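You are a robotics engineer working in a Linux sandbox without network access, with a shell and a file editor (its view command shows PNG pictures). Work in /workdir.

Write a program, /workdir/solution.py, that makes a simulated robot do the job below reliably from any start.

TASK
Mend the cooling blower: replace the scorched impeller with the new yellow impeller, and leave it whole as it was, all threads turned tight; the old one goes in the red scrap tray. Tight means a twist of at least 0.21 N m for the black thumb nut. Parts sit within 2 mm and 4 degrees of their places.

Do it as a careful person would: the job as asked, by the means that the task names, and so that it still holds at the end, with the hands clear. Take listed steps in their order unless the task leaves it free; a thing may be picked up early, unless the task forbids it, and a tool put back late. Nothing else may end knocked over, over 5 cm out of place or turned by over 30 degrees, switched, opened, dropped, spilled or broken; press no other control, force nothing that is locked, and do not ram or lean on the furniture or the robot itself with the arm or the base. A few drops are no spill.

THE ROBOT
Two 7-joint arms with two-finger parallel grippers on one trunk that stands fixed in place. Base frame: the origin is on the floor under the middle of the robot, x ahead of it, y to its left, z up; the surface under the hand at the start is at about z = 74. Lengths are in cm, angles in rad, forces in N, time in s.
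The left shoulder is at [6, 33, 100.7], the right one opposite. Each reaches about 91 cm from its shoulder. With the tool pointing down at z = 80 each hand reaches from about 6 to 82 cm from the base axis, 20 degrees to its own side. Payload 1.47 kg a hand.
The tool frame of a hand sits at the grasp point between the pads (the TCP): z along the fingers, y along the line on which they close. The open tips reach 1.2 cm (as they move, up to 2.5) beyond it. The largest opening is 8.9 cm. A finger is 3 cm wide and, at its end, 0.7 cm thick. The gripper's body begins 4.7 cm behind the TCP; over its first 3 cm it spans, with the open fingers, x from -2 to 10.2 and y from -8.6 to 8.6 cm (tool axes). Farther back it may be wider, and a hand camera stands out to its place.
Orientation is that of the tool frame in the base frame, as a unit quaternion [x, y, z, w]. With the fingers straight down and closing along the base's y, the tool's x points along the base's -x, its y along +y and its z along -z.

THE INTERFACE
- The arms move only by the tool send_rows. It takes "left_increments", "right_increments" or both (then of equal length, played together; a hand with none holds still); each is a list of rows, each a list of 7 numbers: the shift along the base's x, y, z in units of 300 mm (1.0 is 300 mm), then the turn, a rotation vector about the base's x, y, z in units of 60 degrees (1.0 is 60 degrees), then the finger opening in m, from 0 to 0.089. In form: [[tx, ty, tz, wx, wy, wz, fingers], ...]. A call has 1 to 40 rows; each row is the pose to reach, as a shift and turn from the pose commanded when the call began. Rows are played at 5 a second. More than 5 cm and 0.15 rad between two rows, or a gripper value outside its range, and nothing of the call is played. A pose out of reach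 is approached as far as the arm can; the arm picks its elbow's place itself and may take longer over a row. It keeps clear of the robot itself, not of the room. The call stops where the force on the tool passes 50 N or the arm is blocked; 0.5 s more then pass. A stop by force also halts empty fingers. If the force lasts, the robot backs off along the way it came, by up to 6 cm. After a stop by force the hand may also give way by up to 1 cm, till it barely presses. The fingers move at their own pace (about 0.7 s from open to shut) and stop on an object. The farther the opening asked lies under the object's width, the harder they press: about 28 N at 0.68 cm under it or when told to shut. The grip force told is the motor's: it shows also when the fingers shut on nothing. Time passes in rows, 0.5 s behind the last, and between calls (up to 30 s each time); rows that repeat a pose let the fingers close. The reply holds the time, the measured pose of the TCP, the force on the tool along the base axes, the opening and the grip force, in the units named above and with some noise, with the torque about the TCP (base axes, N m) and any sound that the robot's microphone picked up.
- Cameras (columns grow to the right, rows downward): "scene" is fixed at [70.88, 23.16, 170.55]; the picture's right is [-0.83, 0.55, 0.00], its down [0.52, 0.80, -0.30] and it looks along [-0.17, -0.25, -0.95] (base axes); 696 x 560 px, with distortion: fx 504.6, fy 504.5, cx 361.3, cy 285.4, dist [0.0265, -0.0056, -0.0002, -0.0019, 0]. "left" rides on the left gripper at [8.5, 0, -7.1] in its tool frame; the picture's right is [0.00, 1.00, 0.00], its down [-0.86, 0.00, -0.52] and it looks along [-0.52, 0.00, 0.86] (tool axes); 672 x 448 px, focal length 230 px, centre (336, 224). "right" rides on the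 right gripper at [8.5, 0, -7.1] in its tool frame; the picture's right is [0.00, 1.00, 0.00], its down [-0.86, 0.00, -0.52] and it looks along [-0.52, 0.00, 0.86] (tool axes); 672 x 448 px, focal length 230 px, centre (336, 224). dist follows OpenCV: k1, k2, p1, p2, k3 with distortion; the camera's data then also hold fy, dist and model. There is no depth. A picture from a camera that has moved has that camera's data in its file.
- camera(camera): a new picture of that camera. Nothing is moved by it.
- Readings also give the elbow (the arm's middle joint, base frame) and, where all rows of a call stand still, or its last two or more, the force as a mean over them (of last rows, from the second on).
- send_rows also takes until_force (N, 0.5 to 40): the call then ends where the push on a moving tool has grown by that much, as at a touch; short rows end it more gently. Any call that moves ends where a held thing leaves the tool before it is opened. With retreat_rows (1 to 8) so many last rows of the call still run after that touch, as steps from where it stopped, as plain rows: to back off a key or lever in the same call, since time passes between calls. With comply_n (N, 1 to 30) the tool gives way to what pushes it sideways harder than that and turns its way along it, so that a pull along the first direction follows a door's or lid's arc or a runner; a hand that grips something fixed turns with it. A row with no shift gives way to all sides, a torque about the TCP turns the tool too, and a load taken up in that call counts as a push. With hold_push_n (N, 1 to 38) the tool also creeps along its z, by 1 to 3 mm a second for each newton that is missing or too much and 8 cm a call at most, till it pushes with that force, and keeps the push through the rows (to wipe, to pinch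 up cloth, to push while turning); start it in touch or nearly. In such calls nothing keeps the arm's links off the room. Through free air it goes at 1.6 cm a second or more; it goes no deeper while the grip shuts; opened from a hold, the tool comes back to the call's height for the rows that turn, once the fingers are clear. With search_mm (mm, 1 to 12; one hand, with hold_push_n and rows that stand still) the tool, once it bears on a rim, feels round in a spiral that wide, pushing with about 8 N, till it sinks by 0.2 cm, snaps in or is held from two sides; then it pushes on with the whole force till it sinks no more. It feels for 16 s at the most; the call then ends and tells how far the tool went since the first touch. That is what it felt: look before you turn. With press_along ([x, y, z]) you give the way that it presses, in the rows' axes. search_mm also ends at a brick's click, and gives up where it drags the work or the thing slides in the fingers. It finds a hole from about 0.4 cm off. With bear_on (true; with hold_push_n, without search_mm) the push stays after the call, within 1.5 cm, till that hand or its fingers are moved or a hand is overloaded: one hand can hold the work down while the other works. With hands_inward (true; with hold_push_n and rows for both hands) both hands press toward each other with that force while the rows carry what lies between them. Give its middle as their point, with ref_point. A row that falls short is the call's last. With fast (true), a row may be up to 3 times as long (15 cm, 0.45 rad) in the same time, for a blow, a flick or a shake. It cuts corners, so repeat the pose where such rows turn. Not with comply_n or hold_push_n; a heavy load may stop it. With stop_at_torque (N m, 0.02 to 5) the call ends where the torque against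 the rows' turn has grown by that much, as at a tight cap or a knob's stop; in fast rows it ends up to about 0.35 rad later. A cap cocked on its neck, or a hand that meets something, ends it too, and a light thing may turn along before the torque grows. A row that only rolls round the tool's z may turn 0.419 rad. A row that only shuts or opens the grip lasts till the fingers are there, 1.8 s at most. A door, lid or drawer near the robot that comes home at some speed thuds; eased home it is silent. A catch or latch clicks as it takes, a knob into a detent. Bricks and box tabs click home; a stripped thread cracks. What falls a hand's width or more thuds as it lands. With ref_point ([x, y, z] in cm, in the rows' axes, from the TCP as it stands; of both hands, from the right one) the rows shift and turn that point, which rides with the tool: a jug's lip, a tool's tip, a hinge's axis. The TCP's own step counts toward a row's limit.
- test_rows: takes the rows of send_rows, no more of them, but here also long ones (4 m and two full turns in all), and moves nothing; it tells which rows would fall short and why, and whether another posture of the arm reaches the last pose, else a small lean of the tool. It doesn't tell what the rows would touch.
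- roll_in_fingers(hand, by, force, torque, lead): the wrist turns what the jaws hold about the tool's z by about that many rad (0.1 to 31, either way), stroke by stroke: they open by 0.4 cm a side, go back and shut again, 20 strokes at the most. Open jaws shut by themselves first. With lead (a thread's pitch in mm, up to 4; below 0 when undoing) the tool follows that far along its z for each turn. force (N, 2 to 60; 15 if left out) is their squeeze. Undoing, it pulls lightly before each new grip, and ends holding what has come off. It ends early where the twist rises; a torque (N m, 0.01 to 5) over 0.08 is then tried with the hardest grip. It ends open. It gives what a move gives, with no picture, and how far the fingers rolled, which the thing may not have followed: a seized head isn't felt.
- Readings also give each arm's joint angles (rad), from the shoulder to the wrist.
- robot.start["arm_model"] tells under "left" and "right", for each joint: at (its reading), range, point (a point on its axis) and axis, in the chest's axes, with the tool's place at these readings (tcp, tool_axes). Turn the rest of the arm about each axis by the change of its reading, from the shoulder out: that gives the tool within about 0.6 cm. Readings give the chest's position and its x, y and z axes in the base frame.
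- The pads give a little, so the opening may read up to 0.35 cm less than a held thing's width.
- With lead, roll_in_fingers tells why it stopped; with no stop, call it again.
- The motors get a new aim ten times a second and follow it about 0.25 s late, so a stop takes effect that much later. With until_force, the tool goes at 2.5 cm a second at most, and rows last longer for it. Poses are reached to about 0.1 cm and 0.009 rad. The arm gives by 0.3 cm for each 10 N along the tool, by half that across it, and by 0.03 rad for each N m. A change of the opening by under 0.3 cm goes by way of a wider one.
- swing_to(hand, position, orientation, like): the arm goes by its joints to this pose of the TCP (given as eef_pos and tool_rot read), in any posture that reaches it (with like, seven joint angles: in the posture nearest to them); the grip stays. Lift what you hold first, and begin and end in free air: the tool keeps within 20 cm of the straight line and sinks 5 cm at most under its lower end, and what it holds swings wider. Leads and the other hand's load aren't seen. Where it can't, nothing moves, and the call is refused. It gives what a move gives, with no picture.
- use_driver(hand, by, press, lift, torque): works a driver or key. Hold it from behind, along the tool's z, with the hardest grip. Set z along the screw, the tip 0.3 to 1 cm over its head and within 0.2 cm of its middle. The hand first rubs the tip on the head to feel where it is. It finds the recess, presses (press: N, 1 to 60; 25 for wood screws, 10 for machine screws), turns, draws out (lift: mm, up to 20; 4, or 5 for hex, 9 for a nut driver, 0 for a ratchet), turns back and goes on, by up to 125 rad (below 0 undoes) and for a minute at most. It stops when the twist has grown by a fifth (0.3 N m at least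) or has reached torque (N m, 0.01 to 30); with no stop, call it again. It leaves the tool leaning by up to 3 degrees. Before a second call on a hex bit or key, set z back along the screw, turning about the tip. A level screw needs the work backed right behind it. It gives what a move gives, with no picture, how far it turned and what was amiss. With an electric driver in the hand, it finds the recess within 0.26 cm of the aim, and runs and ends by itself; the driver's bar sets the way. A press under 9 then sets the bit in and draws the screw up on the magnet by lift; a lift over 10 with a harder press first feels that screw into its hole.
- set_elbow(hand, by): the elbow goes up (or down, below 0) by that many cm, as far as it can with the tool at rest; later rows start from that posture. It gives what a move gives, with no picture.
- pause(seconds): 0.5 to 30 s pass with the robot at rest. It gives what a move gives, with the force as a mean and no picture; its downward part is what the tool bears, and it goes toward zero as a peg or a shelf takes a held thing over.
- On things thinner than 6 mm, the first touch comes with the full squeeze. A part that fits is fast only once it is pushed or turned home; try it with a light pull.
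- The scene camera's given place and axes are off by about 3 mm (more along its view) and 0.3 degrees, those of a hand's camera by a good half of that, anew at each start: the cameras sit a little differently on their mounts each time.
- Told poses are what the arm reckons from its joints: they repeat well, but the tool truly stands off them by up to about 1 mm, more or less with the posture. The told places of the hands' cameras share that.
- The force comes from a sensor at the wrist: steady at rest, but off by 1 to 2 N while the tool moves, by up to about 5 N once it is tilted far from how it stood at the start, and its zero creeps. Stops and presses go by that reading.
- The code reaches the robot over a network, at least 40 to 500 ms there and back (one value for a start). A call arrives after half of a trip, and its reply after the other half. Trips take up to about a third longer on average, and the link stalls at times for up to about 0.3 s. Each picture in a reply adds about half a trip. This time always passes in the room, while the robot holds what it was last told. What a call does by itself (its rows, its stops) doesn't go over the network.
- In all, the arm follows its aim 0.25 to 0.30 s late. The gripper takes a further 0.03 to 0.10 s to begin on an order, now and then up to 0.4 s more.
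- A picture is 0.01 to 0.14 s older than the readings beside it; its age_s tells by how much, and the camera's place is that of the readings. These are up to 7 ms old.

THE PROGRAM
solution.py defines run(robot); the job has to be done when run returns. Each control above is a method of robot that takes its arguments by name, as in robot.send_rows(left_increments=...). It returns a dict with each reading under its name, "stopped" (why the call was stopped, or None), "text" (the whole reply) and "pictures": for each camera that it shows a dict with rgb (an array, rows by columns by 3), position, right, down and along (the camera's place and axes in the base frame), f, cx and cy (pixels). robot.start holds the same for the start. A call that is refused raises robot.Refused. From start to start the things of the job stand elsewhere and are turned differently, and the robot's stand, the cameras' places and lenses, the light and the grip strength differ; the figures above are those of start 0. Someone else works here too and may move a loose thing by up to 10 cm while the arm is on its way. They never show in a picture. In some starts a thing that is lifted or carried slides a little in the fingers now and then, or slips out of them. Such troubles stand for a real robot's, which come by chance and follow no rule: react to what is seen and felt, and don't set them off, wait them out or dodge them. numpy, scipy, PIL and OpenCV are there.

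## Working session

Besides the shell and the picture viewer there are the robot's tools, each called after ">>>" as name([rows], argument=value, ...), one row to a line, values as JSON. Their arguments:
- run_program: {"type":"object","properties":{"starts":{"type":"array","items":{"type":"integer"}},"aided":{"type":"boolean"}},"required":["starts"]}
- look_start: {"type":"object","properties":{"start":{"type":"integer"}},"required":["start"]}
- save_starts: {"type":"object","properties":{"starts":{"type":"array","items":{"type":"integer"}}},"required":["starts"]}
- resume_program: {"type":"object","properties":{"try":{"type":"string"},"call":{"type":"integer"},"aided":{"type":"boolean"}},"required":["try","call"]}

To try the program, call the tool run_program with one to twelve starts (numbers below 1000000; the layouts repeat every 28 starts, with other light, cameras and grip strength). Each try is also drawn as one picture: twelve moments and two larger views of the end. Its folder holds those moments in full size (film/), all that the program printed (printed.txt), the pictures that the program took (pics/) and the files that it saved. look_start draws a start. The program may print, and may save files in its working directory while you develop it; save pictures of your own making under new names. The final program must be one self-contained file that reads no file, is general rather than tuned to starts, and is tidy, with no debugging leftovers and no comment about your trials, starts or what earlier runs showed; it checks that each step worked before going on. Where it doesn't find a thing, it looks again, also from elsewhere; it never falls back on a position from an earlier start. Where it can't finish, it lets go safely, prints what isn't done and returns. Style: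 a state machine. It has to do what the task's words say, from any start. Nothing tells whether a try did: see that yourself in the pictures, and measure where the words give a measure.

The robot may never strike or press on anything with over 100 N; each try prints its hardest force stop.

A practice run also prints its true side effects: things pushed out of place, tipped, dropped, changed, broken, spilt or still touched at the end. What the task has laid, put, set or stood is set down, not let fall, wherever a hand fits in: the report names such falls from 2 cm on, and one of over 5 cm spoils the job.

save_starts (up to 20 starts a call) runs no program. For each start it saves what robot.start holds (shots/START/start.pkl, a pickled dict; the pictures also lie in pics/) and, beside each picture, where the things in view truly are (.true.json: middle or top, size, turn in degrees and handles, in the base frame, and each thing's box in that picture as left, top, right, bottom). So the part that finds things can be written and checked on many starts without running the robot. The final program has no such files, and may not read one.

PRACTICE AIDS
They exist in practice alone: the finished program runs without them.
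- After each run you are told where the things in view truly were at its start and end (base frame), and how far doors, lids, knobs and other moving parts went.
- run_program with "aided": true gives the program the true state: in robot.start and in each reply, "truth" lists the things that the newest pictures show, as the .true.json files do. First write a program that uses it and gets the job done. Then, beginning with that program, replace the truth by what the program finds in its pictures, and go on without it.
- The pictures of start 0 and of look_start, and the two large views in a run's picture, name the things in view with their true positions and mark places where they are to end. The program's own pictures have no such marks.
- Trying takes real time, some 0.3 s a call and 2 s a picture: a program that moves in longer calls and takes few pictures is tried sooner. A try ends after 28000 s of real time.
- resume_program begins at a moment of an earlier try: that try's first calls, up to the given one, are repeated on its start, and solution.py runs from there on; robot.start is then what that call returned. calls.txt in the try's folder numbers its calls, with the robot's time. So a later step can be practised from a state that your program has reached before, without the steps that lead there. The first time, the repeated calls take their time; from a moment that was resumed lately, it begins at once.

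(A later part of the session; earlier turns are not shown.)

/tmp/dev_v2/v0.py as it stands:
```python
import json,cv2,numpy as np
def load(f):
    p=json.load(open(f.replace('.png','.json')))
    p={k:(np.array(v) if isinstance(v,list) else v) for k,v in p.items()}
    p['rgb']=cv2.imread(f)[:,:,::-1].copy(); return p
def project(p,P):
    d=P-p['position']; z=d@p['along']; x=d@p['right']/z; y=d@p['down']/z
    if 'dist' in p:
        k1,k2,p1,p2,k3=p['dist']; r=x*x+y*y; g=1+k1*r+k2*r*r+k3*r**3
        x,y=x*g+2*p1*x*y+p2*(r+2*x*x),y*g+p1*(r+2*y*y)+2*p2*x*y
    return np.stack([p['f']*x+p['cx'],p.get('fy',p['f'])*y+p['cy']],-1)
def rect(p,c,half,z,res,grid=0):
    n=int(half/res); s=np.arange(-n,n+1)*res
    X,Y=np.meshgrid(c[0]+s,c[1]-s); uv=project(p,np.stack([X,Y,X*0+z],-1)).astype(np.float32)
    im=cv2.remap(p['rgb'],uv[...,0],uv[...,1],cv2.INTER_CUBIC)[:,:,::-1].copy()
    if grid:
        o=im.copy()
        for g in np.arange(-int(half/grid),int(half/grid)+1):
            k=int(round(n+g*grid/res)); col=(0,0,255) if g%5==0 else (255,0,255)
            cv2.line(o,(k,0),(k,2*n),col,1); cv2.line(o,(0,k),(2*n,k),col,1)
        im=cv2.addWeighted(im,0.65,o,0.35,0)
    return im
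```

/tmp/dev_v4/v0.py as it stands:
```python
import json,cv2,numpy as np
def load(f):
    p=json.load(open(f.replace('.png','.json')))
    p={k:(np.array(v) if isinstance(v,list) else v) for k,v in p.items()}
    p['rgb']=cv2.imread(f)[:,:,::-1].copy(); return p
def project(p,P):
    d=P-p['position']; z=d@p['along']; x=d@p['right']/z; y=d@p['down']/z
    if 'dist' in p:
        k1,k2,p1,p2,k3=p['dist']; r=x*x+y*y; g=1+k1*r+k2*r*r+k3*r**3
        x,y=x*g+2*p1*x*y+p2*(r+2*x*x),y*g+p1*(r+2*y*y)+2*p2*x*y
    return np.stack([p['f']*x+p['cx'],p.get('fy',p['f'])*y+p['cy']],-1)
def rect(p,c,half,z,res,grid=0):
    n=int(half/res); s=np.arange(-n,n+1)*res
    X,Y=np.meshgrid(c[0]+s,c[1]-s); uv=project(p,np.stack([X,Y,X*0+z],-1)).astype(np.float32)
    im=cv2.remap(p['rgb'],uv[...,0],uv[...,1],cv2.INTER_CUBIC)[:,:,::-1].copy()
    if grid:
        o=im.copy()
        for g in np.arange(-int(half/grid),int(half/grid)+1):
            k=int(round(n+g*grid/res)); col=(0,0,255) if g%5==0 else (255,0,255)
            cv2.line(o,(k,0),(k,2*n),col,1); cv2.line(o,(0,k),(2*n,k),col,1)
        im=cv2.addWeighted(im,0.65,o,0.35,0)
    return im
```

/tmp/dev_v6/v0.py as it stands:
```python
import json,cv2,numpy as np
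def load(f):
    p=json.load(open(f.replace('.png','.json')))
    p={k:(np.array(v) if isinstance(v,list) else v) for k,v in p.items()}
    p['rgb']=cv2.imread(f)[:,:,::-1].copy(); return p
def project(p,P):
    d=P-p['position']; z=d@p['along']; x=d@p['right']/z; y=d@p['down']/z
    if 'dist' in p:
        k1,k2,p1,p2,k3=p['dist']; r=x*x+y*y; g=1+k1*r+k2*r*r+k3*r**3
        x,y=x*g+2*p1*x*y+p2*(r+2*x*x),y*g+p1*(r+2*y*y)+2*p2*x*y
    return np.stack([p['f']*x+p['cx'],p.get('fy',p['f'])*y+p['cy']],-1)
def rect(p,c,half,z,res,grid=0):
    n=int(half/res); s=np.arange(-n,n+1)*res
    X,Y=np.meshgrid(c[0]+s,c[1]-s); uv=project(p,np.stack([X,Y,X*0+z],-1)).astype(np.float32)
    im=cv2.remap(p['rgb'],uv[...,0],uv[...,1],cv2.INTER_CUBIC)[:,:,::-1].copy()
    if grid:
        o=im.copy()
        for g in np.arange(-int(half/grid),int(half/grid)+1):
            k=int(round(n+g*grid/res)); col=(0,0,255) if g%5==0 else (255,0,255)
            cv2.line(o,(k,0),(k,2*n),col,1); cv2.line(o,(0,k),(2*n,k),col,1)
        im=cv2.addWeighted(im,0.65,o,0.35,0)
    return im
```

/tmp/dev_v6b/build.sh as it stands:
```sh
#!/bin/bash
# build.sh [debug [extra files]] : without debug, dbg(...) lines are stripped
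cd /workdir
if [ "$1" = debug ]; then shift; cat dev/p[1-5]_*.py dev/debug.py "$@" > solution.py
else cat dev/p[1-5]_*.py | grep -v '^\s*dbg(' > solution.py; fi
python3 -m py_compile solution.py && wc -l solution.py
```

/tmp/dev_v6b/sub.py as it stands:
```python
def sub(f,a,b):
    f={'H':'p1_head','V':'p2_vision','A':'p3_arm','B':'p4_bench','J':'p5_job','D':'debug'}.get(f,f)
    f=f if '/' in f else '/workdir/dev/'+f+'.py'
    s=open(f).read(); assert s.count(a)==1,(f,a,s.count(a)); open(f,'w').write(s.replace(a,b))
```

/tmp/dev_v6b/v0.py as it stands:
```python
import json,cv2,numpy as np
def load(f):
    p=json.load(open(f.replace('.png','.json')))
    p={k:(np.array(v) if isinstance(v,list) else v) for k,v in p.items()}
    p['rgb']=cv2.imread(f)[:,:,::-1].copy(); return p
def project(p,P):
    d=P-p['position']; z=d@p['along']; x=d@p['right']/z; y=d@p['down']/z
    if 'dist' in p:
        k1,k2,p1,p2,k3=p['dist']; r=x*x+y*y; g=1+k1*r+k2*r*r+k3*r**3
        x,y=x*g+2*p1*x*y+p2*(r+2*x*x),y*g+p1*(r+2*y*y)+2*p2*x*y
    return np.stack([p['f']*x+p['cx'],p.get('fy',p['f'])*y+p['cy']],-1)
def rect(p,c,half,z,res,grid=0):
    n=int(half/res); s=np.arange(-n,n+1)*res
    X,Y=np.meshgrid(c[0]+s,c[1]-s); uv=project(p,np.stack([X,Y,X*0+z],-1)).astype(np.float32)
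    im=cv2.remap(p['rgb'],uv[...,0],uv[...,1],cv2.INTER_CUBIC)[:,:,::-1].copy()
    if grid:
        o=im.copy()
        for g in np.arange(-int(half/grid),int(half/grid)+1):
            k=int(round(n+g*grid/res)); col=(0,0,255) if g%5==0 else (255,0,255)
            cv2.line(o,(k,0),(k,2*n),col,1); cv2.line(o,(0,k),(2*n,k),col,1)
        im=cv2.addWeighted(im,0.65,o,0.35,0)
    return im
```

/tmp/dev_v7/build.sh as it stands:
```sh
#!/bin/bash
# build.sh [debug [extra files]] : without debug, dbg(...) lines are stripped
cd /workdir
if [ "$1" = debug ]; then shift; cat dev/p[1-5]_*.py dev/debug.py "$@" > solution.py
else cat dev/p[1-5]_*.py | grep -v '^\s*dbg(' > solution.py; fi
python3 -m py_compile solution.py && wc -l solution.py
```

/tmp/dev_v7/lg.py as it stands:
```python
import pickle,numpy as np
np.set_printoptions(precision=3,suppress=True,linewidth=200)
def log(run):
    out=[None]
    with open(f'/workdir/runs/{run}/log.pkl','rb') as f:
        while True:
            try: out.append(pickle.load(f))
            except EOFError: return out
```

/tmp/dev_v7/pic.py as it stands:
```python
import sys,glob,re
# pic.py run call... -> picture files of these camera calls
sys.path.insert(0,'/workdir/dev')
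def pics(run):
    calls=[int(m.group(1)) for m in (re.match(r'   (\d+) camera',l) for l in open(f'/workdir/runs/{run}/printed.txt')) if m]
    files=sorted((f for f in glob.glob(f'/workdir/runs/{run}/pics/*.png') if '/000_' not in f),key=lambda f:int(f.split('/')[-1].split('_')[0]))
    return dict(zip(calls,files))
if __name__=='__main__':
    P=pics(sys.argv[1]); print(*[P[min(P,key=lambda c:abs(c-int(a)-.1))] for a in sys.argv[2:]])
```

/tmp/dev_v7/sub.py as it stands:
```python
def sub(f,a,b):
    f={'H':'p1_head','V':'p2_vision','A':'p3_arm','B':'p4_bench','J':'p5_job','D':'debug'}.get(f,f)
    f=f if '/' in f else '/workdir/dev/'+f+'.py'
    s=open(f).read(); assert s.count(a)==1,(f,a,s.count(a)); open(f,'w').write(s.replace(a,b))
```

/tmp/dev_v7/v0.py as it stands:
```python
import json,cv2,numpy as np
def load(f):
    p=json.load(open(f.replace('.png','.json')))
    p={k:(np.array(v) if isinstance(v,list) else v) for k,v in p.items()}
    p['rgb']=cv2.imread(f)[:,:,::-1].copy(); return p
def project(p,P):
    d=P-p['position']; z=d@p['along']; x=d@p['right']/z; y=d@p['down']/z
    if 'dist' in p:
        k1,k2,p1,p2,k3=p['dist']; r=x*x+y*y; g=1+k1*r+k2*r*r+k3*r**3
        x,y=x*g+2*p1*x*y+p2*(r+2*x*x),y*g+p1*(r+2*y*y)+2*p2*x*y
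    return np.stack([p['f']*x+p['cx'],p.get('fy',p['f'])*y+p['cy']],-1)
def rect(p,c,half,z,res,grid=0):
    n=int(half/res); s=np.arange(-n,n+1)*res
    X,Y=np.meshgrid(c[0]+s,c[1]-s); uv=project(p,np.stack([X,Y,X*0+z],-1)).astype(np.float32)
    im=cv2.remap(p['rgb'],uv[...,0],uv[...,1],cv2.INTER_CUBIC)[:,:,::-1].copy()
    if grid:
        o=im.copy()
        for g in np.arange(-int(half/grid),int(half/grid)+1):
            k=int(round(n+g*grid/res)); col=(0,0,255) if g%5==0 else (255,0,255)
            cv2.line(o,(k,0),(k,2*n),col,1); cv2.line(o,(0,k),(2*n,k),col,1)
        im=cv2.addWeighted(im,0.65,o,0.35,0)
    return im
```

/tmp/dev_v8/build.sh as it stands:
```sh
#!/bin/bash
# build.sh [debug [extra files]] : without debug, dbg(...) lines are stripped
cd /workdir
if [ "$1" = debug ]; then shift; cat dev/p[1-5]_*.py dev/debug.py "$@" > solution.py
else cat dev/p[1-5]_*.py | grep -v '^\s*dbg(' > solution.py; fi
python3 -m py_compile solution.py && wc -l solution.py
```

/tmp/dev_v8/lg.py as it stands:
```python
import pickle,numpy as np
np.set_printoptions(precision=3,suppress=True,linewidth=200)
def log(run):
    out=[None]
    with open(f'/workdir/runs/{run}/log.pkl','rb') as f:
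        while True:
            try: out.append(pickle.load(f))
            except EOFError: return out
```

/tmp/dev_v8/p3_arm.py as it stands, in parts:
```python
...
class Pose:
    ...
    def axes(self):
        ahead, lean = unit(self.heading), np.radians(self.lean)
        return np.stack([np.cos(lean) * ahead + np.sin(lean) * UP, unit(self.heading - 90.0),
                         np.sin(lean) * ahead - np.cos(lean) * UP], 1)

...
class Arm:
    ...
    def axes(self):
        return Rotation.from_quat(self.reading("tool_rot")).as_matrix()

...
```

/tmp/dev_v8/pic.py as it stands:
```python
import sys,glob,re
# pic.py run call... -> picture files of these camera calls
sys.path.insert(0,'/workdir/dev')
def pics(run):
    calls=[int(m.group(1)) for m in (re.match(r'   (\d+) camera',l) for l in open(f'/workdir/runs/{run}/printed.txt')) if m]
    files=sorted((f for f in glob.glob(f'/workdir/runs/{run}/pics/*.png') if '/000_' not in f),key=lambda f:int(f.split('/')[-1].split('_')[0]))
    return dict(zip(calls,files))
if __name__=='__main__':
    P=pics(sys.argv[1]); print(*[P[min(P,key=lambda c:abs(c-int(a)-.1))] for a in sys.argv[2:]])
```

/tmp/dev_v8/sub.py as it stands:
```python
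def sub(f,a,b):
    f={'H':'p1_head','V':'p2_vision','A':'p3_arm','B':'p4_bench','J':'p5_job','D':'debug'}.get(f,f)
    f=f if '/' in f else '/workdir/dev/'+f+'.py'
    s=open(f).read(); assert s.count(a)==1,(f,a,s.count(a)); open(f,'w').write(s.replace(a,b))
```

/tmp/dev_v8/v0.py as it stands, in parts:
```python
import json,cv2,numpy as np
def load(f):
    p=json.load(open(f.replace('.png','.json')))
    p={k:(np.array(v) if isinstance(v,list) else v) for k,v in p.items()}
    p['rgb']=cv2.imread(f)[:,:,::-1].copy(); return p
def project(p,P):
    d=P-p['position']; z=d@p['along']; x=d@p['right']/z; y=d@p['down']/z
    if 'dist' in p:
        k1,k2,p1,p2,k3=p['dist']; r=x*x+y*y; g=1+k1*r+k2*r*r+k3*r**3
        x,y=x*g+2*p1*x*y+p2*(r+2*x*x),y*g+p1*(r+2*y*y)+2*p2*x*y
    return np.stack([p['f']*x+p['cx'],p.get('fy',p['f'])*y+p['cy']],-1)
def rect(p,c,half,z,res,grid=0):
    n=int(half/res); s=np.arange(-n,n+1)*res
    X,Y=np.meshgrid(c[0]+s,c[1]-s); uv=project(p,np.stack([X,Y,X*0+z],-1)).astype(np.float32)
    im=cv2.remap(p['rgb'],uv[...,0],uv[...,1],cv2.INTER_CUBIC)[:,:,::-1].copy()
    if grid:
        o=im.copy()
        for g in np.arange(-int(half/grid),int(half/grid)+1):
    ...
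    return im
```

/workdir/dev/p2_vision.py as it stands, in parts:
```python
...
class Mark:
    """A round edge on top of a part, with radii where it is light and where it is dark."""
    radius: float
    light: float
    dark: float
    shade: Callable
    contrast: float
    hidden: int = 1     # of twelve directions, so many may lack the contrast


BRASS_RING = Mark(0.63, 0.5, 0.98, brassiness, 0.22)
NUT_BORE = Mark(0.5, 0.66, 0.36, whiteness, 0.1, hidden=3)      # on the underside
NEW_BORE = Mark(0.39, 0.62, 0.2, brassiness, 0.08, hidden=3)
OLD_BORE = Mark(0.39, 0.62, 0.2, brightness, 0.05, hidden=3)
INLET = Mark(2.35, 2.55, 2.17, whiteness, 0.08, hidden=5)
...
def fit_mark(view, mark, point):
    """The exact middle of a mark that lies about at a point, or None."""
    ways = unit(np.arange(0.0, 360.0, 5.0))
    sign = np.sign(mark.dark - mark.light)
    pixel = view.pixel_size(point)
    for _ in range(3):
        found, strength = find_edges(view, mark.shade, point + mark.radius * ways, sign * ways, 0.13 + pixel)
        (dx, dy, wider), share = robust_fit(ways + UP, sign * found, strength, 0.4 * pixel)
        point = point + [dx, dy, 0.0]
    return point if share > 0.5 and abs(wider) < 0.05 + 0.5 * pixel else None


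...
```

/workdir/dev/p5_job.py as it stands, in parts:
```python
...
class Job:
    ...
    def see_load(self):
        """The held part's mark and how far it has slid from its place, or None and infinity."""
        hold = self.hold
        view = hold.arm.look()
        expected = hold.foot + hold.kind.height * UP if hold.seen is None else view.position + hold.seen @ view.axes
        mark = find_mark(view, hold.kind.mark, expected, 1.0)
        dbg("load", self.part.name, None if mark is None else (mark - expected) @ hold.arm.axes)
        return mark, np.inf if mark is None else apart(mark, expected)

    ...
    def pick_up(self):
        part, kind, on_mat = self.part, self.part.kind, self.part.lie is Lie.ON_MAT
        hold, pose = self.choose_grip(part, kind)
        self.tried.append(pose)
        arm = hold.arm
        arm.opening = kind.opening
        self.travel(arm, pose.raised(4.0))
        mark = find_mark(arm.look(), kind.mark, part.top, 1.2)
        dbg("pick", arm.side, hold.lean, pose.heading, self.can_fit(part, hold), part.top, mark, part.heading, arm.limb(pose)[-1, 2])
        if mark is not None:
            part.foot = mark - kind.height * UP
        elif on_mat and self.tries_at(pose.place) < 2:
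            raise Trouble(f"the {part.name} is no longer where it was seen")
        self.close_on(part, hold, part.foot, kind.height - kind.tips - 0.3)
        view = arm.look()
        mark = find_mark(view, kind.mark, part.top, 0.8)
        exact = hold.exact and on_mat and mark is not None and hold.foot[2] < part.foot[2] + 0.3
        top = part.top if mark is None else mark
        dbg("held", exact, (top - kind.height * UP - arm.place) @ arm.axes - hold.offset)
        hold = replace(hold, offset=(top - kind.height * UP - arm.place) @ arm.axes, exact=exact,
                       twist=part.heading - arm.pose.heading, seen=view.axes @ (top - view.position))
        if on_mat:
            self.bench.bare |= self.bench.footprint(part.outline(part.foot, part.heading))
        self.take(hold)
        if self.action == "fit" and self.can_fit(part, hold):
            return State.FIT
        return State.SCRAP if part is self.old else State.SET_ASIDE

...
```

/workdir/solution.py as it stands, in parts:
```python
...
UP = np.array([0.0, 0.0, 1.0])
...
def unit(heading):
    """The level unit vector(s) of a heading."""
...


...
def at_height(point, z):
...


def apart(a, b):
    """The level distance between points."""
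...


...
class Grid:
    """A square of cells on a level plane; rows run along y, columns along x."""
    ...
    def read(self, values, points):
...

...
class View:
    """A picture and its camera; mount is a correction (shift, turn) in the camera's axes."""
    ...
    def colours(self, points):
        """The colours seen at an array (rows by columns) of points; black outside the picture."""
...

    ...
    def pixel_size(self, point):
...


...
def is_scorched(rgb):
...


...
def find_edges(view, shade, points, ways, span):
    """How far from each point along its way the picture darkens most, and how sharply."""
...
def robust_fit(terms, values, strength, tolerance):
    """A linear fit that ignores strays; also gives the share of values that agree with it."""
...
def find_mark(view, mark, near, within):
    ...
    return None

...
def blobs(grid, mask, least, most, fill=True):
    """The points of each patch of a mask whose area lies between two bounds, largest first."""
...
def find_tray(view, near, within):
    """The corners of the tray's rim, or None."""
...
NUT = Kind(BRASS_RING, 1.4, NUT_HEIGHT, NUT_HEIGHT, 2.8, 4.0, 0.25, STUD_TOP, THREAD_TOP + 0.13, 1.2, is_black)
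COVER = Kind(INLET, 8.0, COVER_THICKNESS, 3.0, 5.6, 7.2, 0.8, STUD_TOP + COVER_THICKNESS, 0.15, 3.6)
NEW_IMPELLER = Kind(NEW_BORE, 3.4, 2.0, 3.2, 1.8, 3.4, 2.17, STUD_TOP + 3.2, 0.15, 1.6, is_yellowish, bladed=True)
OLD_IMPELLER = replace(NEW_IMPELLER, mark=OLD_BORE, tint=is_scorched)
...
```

```bash
cd /workdir && cat > /tmp/u10.py <<'E'
import sys,pickle; sys.path.insert(0,'/workdir/dev'); sys.path.insert(0,'/workdir')
from solution import *
from v0 import load,rect
O=pickle.load(open('/tmp/held.pkl','rb'))
K={'blower cover':COVER,'black thumb nut':NUT,'yellow impeller':NEW_IMPELLER,'scorched impeller':OLD_IMPELLER}
def margins(view,mark,point):
    ways = unit(np.arange(0.0, 360.0, 5.0)); sign = np.sign(mark.dark - mark.light); pixel = view.pixel_size(point)
    for _ in range(4):
        found, strength = find_edges(view, mark.shade, point + mark.radius * ways, sign * ways, 0.13 + pixel)
        (dx, dy, wider), share = robust_fit(ways + UP, sign * found, strength, 0.4 * pixel)
        point = point + [dx, dy, 0.0]
    grid=Grid(point,3,.04); shade=np.log(cv2.GaussianBlur(mark.shade(view.colours(grid.points)),(0,0),.05/.04)+12)
    W=unit(np.arange(15.,360,30)); st=np.sort(grid.read(shade,point+mark.light*W)-grid.read(shade,point+mark.dark*W))
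    return point,st[mark.hidden],share,wider/(0.05+.5*pixel)
def normal(o):
    return o['tilt']<3 and apart(o['c'],o['tcp'])<2.5 and not(o['name']=='blower cover' and o['stage']=='load' and o['c'][2]-o['tcp'][2]<-1.5)
if __name__=='__main__':
  for name in K:
    for stage in('pick','held','load'):
        R=[]
        for o in O:
            if o['name']==name and o['stage']==stage and normal(o):
                v=View(load(o['f']),o['mount']); k=K[name]; top=o['c']+k.height/2*UP
                m=find_mark(v,k.mark,top,1.0)
                R.append((*margins(v,k.mark,top if m is None else m)[1:],m is None,o['run']+':'+str(o['call'])))
        if R:
            A=np.array([r[:4] for r in R],float)
            print(name,stage,len(R),'contrast',np.percentile(A[:,0],[0,3,10,50]).round(2),'share',np.percentile(A[:,1],[0,3,10,50]).round(2),'wider',np.percentile(A[:,2],[0,5,50,95,100]).round(2),[r[4] for r in R if r[3]][:6])
E
python3 /tmp/u10.py
```

```text
blower cover pick 93 contrast [0.66 0.7  0.8  0.95] share [0.76 0.76 0.79 0.82] wider [-0.54 -0.21  0.06  0.32  0.52] []
blower cover held 93 contrast [0.25 0.27 0.29 0.41] share [0.6  0.62 0.65 0.69] wider [-0.92 -0.35  0.02  0.48  0.9 ] []
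blower cover load 35 contrast [0.1  0.1  0.13 0.2 ] share [0.5  0.51 0.54 0.65] wider [-0.72 -0.52 -0.07  0.35  0.7 ] ['030_start225:404', '030_start225:425']
black thumb nut pick 263 contrast [0.64 0.95 0.99 1.07] share [1. 1. 1. 1.] wider [-0.29 -0.19 -0.09  0.07  0.16] []
black thumb nut held 221 contrast [0.68 0.97 1.03 1.1 ] share [0.97 1.   1.   1.  ] wider [-0.37 -0.29 -0.16  0.01  0.16] []
black thumb nut load 160 contrast [1.14 1.2  1.23 1.3 ] share [0.96 1.   1.   1.  ] wider [-0.35 -0.28 -0.14  0.04  0.23] []
yellow impeller pick 87 contrast [0.4  0.65 0.72 0.82] share [0.64 1.   1.   1.  ] wider [-0.26 -0.18  0.03  0.26  0.89] ['021_start114:509']
yellow impeller held 85 contrast [0.07 0.15 0.21 0.38] share [0.54 0.81 0.99 1.  ] wider [-0.09  0.05  0.21  0.34  0.48] []
yellow impeller load 72 contrast [0.15 0.19 0.21 0.29] share [0.64 0.74 0.76 0.86] wider [-0.06  0.04  0.19  0.3   0.34] []
scorched impeller pick 25 contrast [0.99 1.   1.04 1.14] share [1. 1. 1. 1.] wider [-0.14 -0.11  0.08  0.22  0.29] []
scorched impeller held 23 contrast [0.51 0.56 0.59 0.7 ] share [0.82 0.91 0.96 1.  ] wider [0.05 0.09 0.27 0.37 0.43] []
```

```bash
cd /workdir && cat > /tmp/e6.py <<'E'
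import sys; sys.path.insert(0,'/workdir/dev')
from sub import sub
sub('V','''so many may lack the contrast
''','''so many may lack the contrast
    share: float = 0.5  # of the edge that has to be sharp

    def dimmed(self):
        """The same mark in the shadow of the hand."""
        return replace(self, contrast=0.4 * self.contrast, share=0.33)
''')
sub('V','return point if share > 0.5 and abs(wider) < 0.05 + 0.5 * pixel else None','return point if share > mark.share and abs(wider) < 0.05 + 0.5 * pixel + 0.02 * mark.radius else None')
sub('J','find_mark(view, hold.kind.mark, expected, 1.0)','find_mark(view, hold.kind.mark.dimmed(), expected, 1.0)')
sub('J','find_mark(view, kind.mark, part.top, 0.8)','find_mark(view, kind.mark.dimmed(), part.top, 0.8)')
E
python3 /tmp/e6.py; dev/build.sh; cat > /tmp/u11.py <<'E'
import sys; sys.path.insert(0,'/tmp')
from u10 import *
res={}
for a,b in zip(O,O[1:]):
    if a['stage']=='held' and b['stage']=='load' and a['run']==b['run'] and a['name']==b['name'] and b['call']-a['call']<9:
        k=K[a['name']]; va,vb=[View(load(o['f']),o['mount']) for o in(a,b)]
        top=a['c']+k.height/2*UP
        m=find_mark(va,k.mark.dimmed(),top,.8)
        if m is None or apart(m,top)>.3: print('held?',a['run'],a['call'],a['name'],a['tilt'],None if m is None else apart(m,top)); continue
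        exp=vb.position+(va.axes@(m-va.position))@vb.axes
        n=find_mark(vb,k.mark.dimmed(),exp,1.); d=np.inf if n is None else apart(n,exp)
        dz=(b['c']-b['tcp'])[2]-(a['c']-a['tcp'])[2]
        res.setdefault((a['name'],abs(dz)>.13 or b['tilt']>2),[]).append((round(float(d),3),round(float(dz),2),b['tilt']))
for k,v in res.items(): print(k,len(v),sorted(v)[:14] if k[1] else sorted(v)[-10:])
E
python3 /tmp/u11.py
```

```text
1684 solution.py
held? 026_start112 185 blower cover 5 0.393113929114512
('yellow impeller', False) 70 [(0.009, -0.03, 0), (0.009, -0.02, 0), (0.009, 0.12, 1), (0.012, -0.03, 0), (0.012, -0.01, 0), (0.012, 0.0, 0), (0.013, 0.06, 0), (0.014, -0.05, 1), (0.018, 0.01, 0), (0.036, -0.03, 1)]
('black thumb nut', False) 155 [(0.024, 0.07, 0), (0.025, -0.05, 1), (0.027, 0.01, 1), (0.033, 0.0, 1), (0.033, 0.07, 2), (0.034, 0.05, 0), (0.037, -0.01, 2), (0.037, 0.0, 0), (0.048, 0.01, 1), (0.064, 0.08, 2)]
('blower cover', False) 67 [(0.013, -0.01, 1), (0.013, 0.04, 0), (0.014, 0.01, 0), (0.016, 0.1, 0), (0.017, 0.0, 1), (0.018, 0.01, 1), (0.022, -0.01, 0), (0.054, 0.0, 1), (0.16, -0.11, 2), (inf, -0.11, 0)]
('black thumb nut', True) 26 [(0.001, -0.07, 3), (0.002, -0.05, 3), (0.002, -0.03, 3), (0.002, -0.02, 3), (0.003, -0.03, 3), (0.003, -0.02, 3), (0.003, -0.02, 3), (0.003, 0.0, 3), (0.003, 0.01, 3), (0.003, 0.02, 3), (0.004, -0.16, 1), (0.004, -0.13, 0), (0.004, -0.06, 10), (0.004, 0.0, 3)]
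('blower cover', np.True_) 4 [(inf, -1.74, 12), (inf, -1.14, 13), (inf, -0.52, 9), (inf, -0.5, 3)]
('yellow impeller', np.True_) 2 [(0.004, 0.14, 1), (0.183, -0.38, 1)]
```

```bash
cd /workdir && sed -i "s/round(float(dz),2),b\['tilt'\]))/round(float(dz),2),b['tilt']));print(b['run'],b['call'],b['name'],d,a['c']-a['tcp'],b['c']-b['tcp'],a['tilt'],b['tilt'],b['line']) if (d>.05 and abs(dz)<.3) or (b['tilt']>5 and d<.08) else 0/; s/^for k,v in res.*//" /tmp/u11.py && python3 /tmp/u11.py
cat > /tmp/u12.py <<'E'
import sys,glob,pickle,os,re; sys.path.insert(0,'/workdir/dev'); sys.path.insert(0,'/workdir')
from solution import *
from pic import pics
from lg import log
from v0 import load
out=[]
for d in sorted(glob.glob('runs/01[24]_*')+glob.glob('runs/02[0126]_*')+glob.glob('runs/03*')):
    run=d.split('/')[1]
    if not os.path.exists(d+'/log.pkl'): continue
    P=pics(run); L=log(run); ks=sorted(P); old=None; n={}
    for i,c in enumerate(ks):
        if c>=len(L): break
        for t in L[c][2]['truth']:
            if t['name']=='scorched impeller': old=np.array(t['centre'])
            if t['name']=='red scrap tray': tr=np.array(t['centre'])
        if 'scene' in P[c] and i>5 and ks[i-1]==c-1 and old is not None:
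            V=[View(load(P[k])) for k in ks[i-2:i+1]]
            if V[1].position[2]<110: continue
            tray=next((t for t in (find_tray(V[k],at_height(tr,77.6),35) for k in(1,0,2)) if t is not None),None)
            if tray is None: print('no tray',run,c); continue
            full=bool(apart(old,tr)<5); n[full]=n.get(full,0)+1
            if n[full]<4: out.append((run,c,[P[k] for k in ks[i-2:i]],tray,full))
pickle.dump(out,open('/tmp/tray.pkl','wb')); print(len(out))
E
python3 /tmp/u12.py
cat > /tmp/u13.py <<'E'
import sys,pickle; sys.path.insert(0,'/workdir/dev'); sys.path.insert(0,'/workdir')
from solution import *
from v0 import load
O=pickle.load(open('/tmp/tray.pkl','rb'))
def areas(view,tray,mode):
    grid = Grid(tray.mean(0), 10.0, 0.2)
    inside = ndimage.binary_erosion(grid.inside(tray), iterations=3); rgb=view.colours(grid.points)
    if mode==0: m=is_scorched(rgb)
    else:
        red=cv2.blur(rgb[...,0]-rgb[...,1],(3,3)); m=red<mode*np.percentile(red[inside],75)
    B=blobs(grid,inside&m,0,np.inf); return len(B[0])*.04 if B else 0
R={}
for run,c,F,tray,full in O:
    for k in(0,1):
        v=View(load(F[k]))
        for mode in(0,.5): R.setdefault((mode,k,full),[]).append(areas(v,tray,mode))
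for k in sorted(R): print(k,len(R[k]),np.percentile(R[k],[0,2,10,50,90,98,100]).round(1))
E
python3 /tmp/u13.py
```

```text
012_start18 407 black thumb nut 0.18363560107155016 [-0.03  0.04 -2.  ] [ 0.01 -0.14 -1.8 ] 0 1 # load far cover nut [-0.185  0.001 -0.   ]
012_start22 537 black thumb nut 0.06434368481578463 [-0.07 -0.01 -1.96] [ 0.09 -0.08 -1.88] 1 2 # load near cover nut [-0.064 -0.007  0.   ]
014_start8 454 blower cover 0.15975473951367797 [-0.01 -0.03 -1.47] [-0.03 -0.16 -1.58] 0 2 # load cover None
020_start191 518 black thumb nut 0.07991025469524142 [-0.05 -0.05 -1.96] [ 0.08 -0.05 -1.94] 3 3 # load near cover nut [-0.08   0.007  0.   ]
021_start102 472 black thumb nut 0.004215736654330361 [-0.04  0.34 -2.39] [ 0.14  0.38 -2.45] 10 10 # load shaft nut [0.002 0.004 0.001]
held? 026_start112 185 blower cover 5 0.393113929114512
026_start126 567 blower cover inf [-0.02 -0.04 -1.44] [ 0.05  0.   -1.55] 0 0 # load cover None
030_start225 404 blower cover 0.05390153643307965 [ 0.15 -0.07 -1.4 ] [ 0.1  -0.16 -1.4 ] 0 1 # load cover None
425
(0, 0, False) 251 [ 0.   0.   0.   1.7 48.2 57.  61.2]
(0, 0, True) 174 [ 6.9 27.9 30.8 37.2 71.2 77.3 80.8]
(0, 1, False) 251 [ 0.   0.   0.   0.   2.8  8.7 13.4]
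(0, 1, True) 174 [ 27.8  29.   30.7  34.9  61.8  81.7 100.7]
(0.5, 0, False) 251 [ 0.   0.   0.   2.8 49.  56.7 60.2]
(0.5, 0, True) 174 [31.8 32.2 33.1 34.5 70.5 74.1 81.2]
(0.5, 1, False) 251 [0.  0.  0.  0.  0.  0.7 1.2]
(0.5, 1, True) 174 [28.6 28.8 29.2 29.8 30.5 31.5 32.2]
```

```bash
cd /workdir && grep -n "tray_is_filled\|def is_scrapped" -n dev/p*.py && cat /tmp/u13.py && cat dev/sub.py && cat dev/build.sh
```

```text
dev/p2_vision.py:281:def tray_is_filled(view, tray):
dev/p5_job.py:614:    def is_scrapped(self):
dev/p5_job.py:615:        return any(tray_is_filled(view, self.tray) for view in self.survey()[:2])
import sys,pickle; sys.path.insert(0,'/workdir/dev'); sys.path.insert(0,'/workdir')
from solution import *
from v0 import load
O=pickle.load(open('/tmp/tray.pkl','rb'))
def areas(view,tray,mode):
    grid = Grid(tray.mean(0), 10.0, 0.2)
    inside = ndimage.binary_erosion(grid.inside(tray), iterations=3); rgb=view.colours(grid.points)
    if mode==0: m=is_scorched(rgb)
    else:
        red=cv2.blur(rgb[...,0]-rgb[...,1],(3,3)); m=red<mode*np.percentile(red[inside],75)
    B=blobs(grid,inside&m,0,np.inf); return len(B[0])*.04 if B else 0
R={}
for run,c,F,tray,full in O:
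    for k in(0,1):
        v=View(load(F[k]))
        for mode in(0,.5): R.setdefault((mode,k,full),[]).append(areas(v,tray,mode))
for k in sorted(R): print(k,len(R[k]),np.percentile(R[k],[0,2,10,50,90,98,100]).round(1))
def sub(f,a,b):
    f={'H':'p1_head','V':'p2_vision','A':'p3_arm','B':'p4_bench','J':'p5_job','D':'debug'}.get(f,f)
    f=f if '/' in f else '/workdir/dev/'+f+'.py'
    s=open(f).read(); assert s.count(a)==1,(f,a,s.count(a)); open(f,'w').write(s.replace(a,b))
#!/bin/bash
# build.sh [debug [extra files]] : without debug, dbg(...) lines are stripped
cd /workdir
if [ "$1" = debug ]; then shift; cat dev/p[1-5]_*.py dev/debug.py "$@" > solution.py
else cat dev/p[1-5]_*.py | grep -v '^\s*dbg(' > solution.py; fi
python3 -m py_compile solution.py && wc -l solution.py
```

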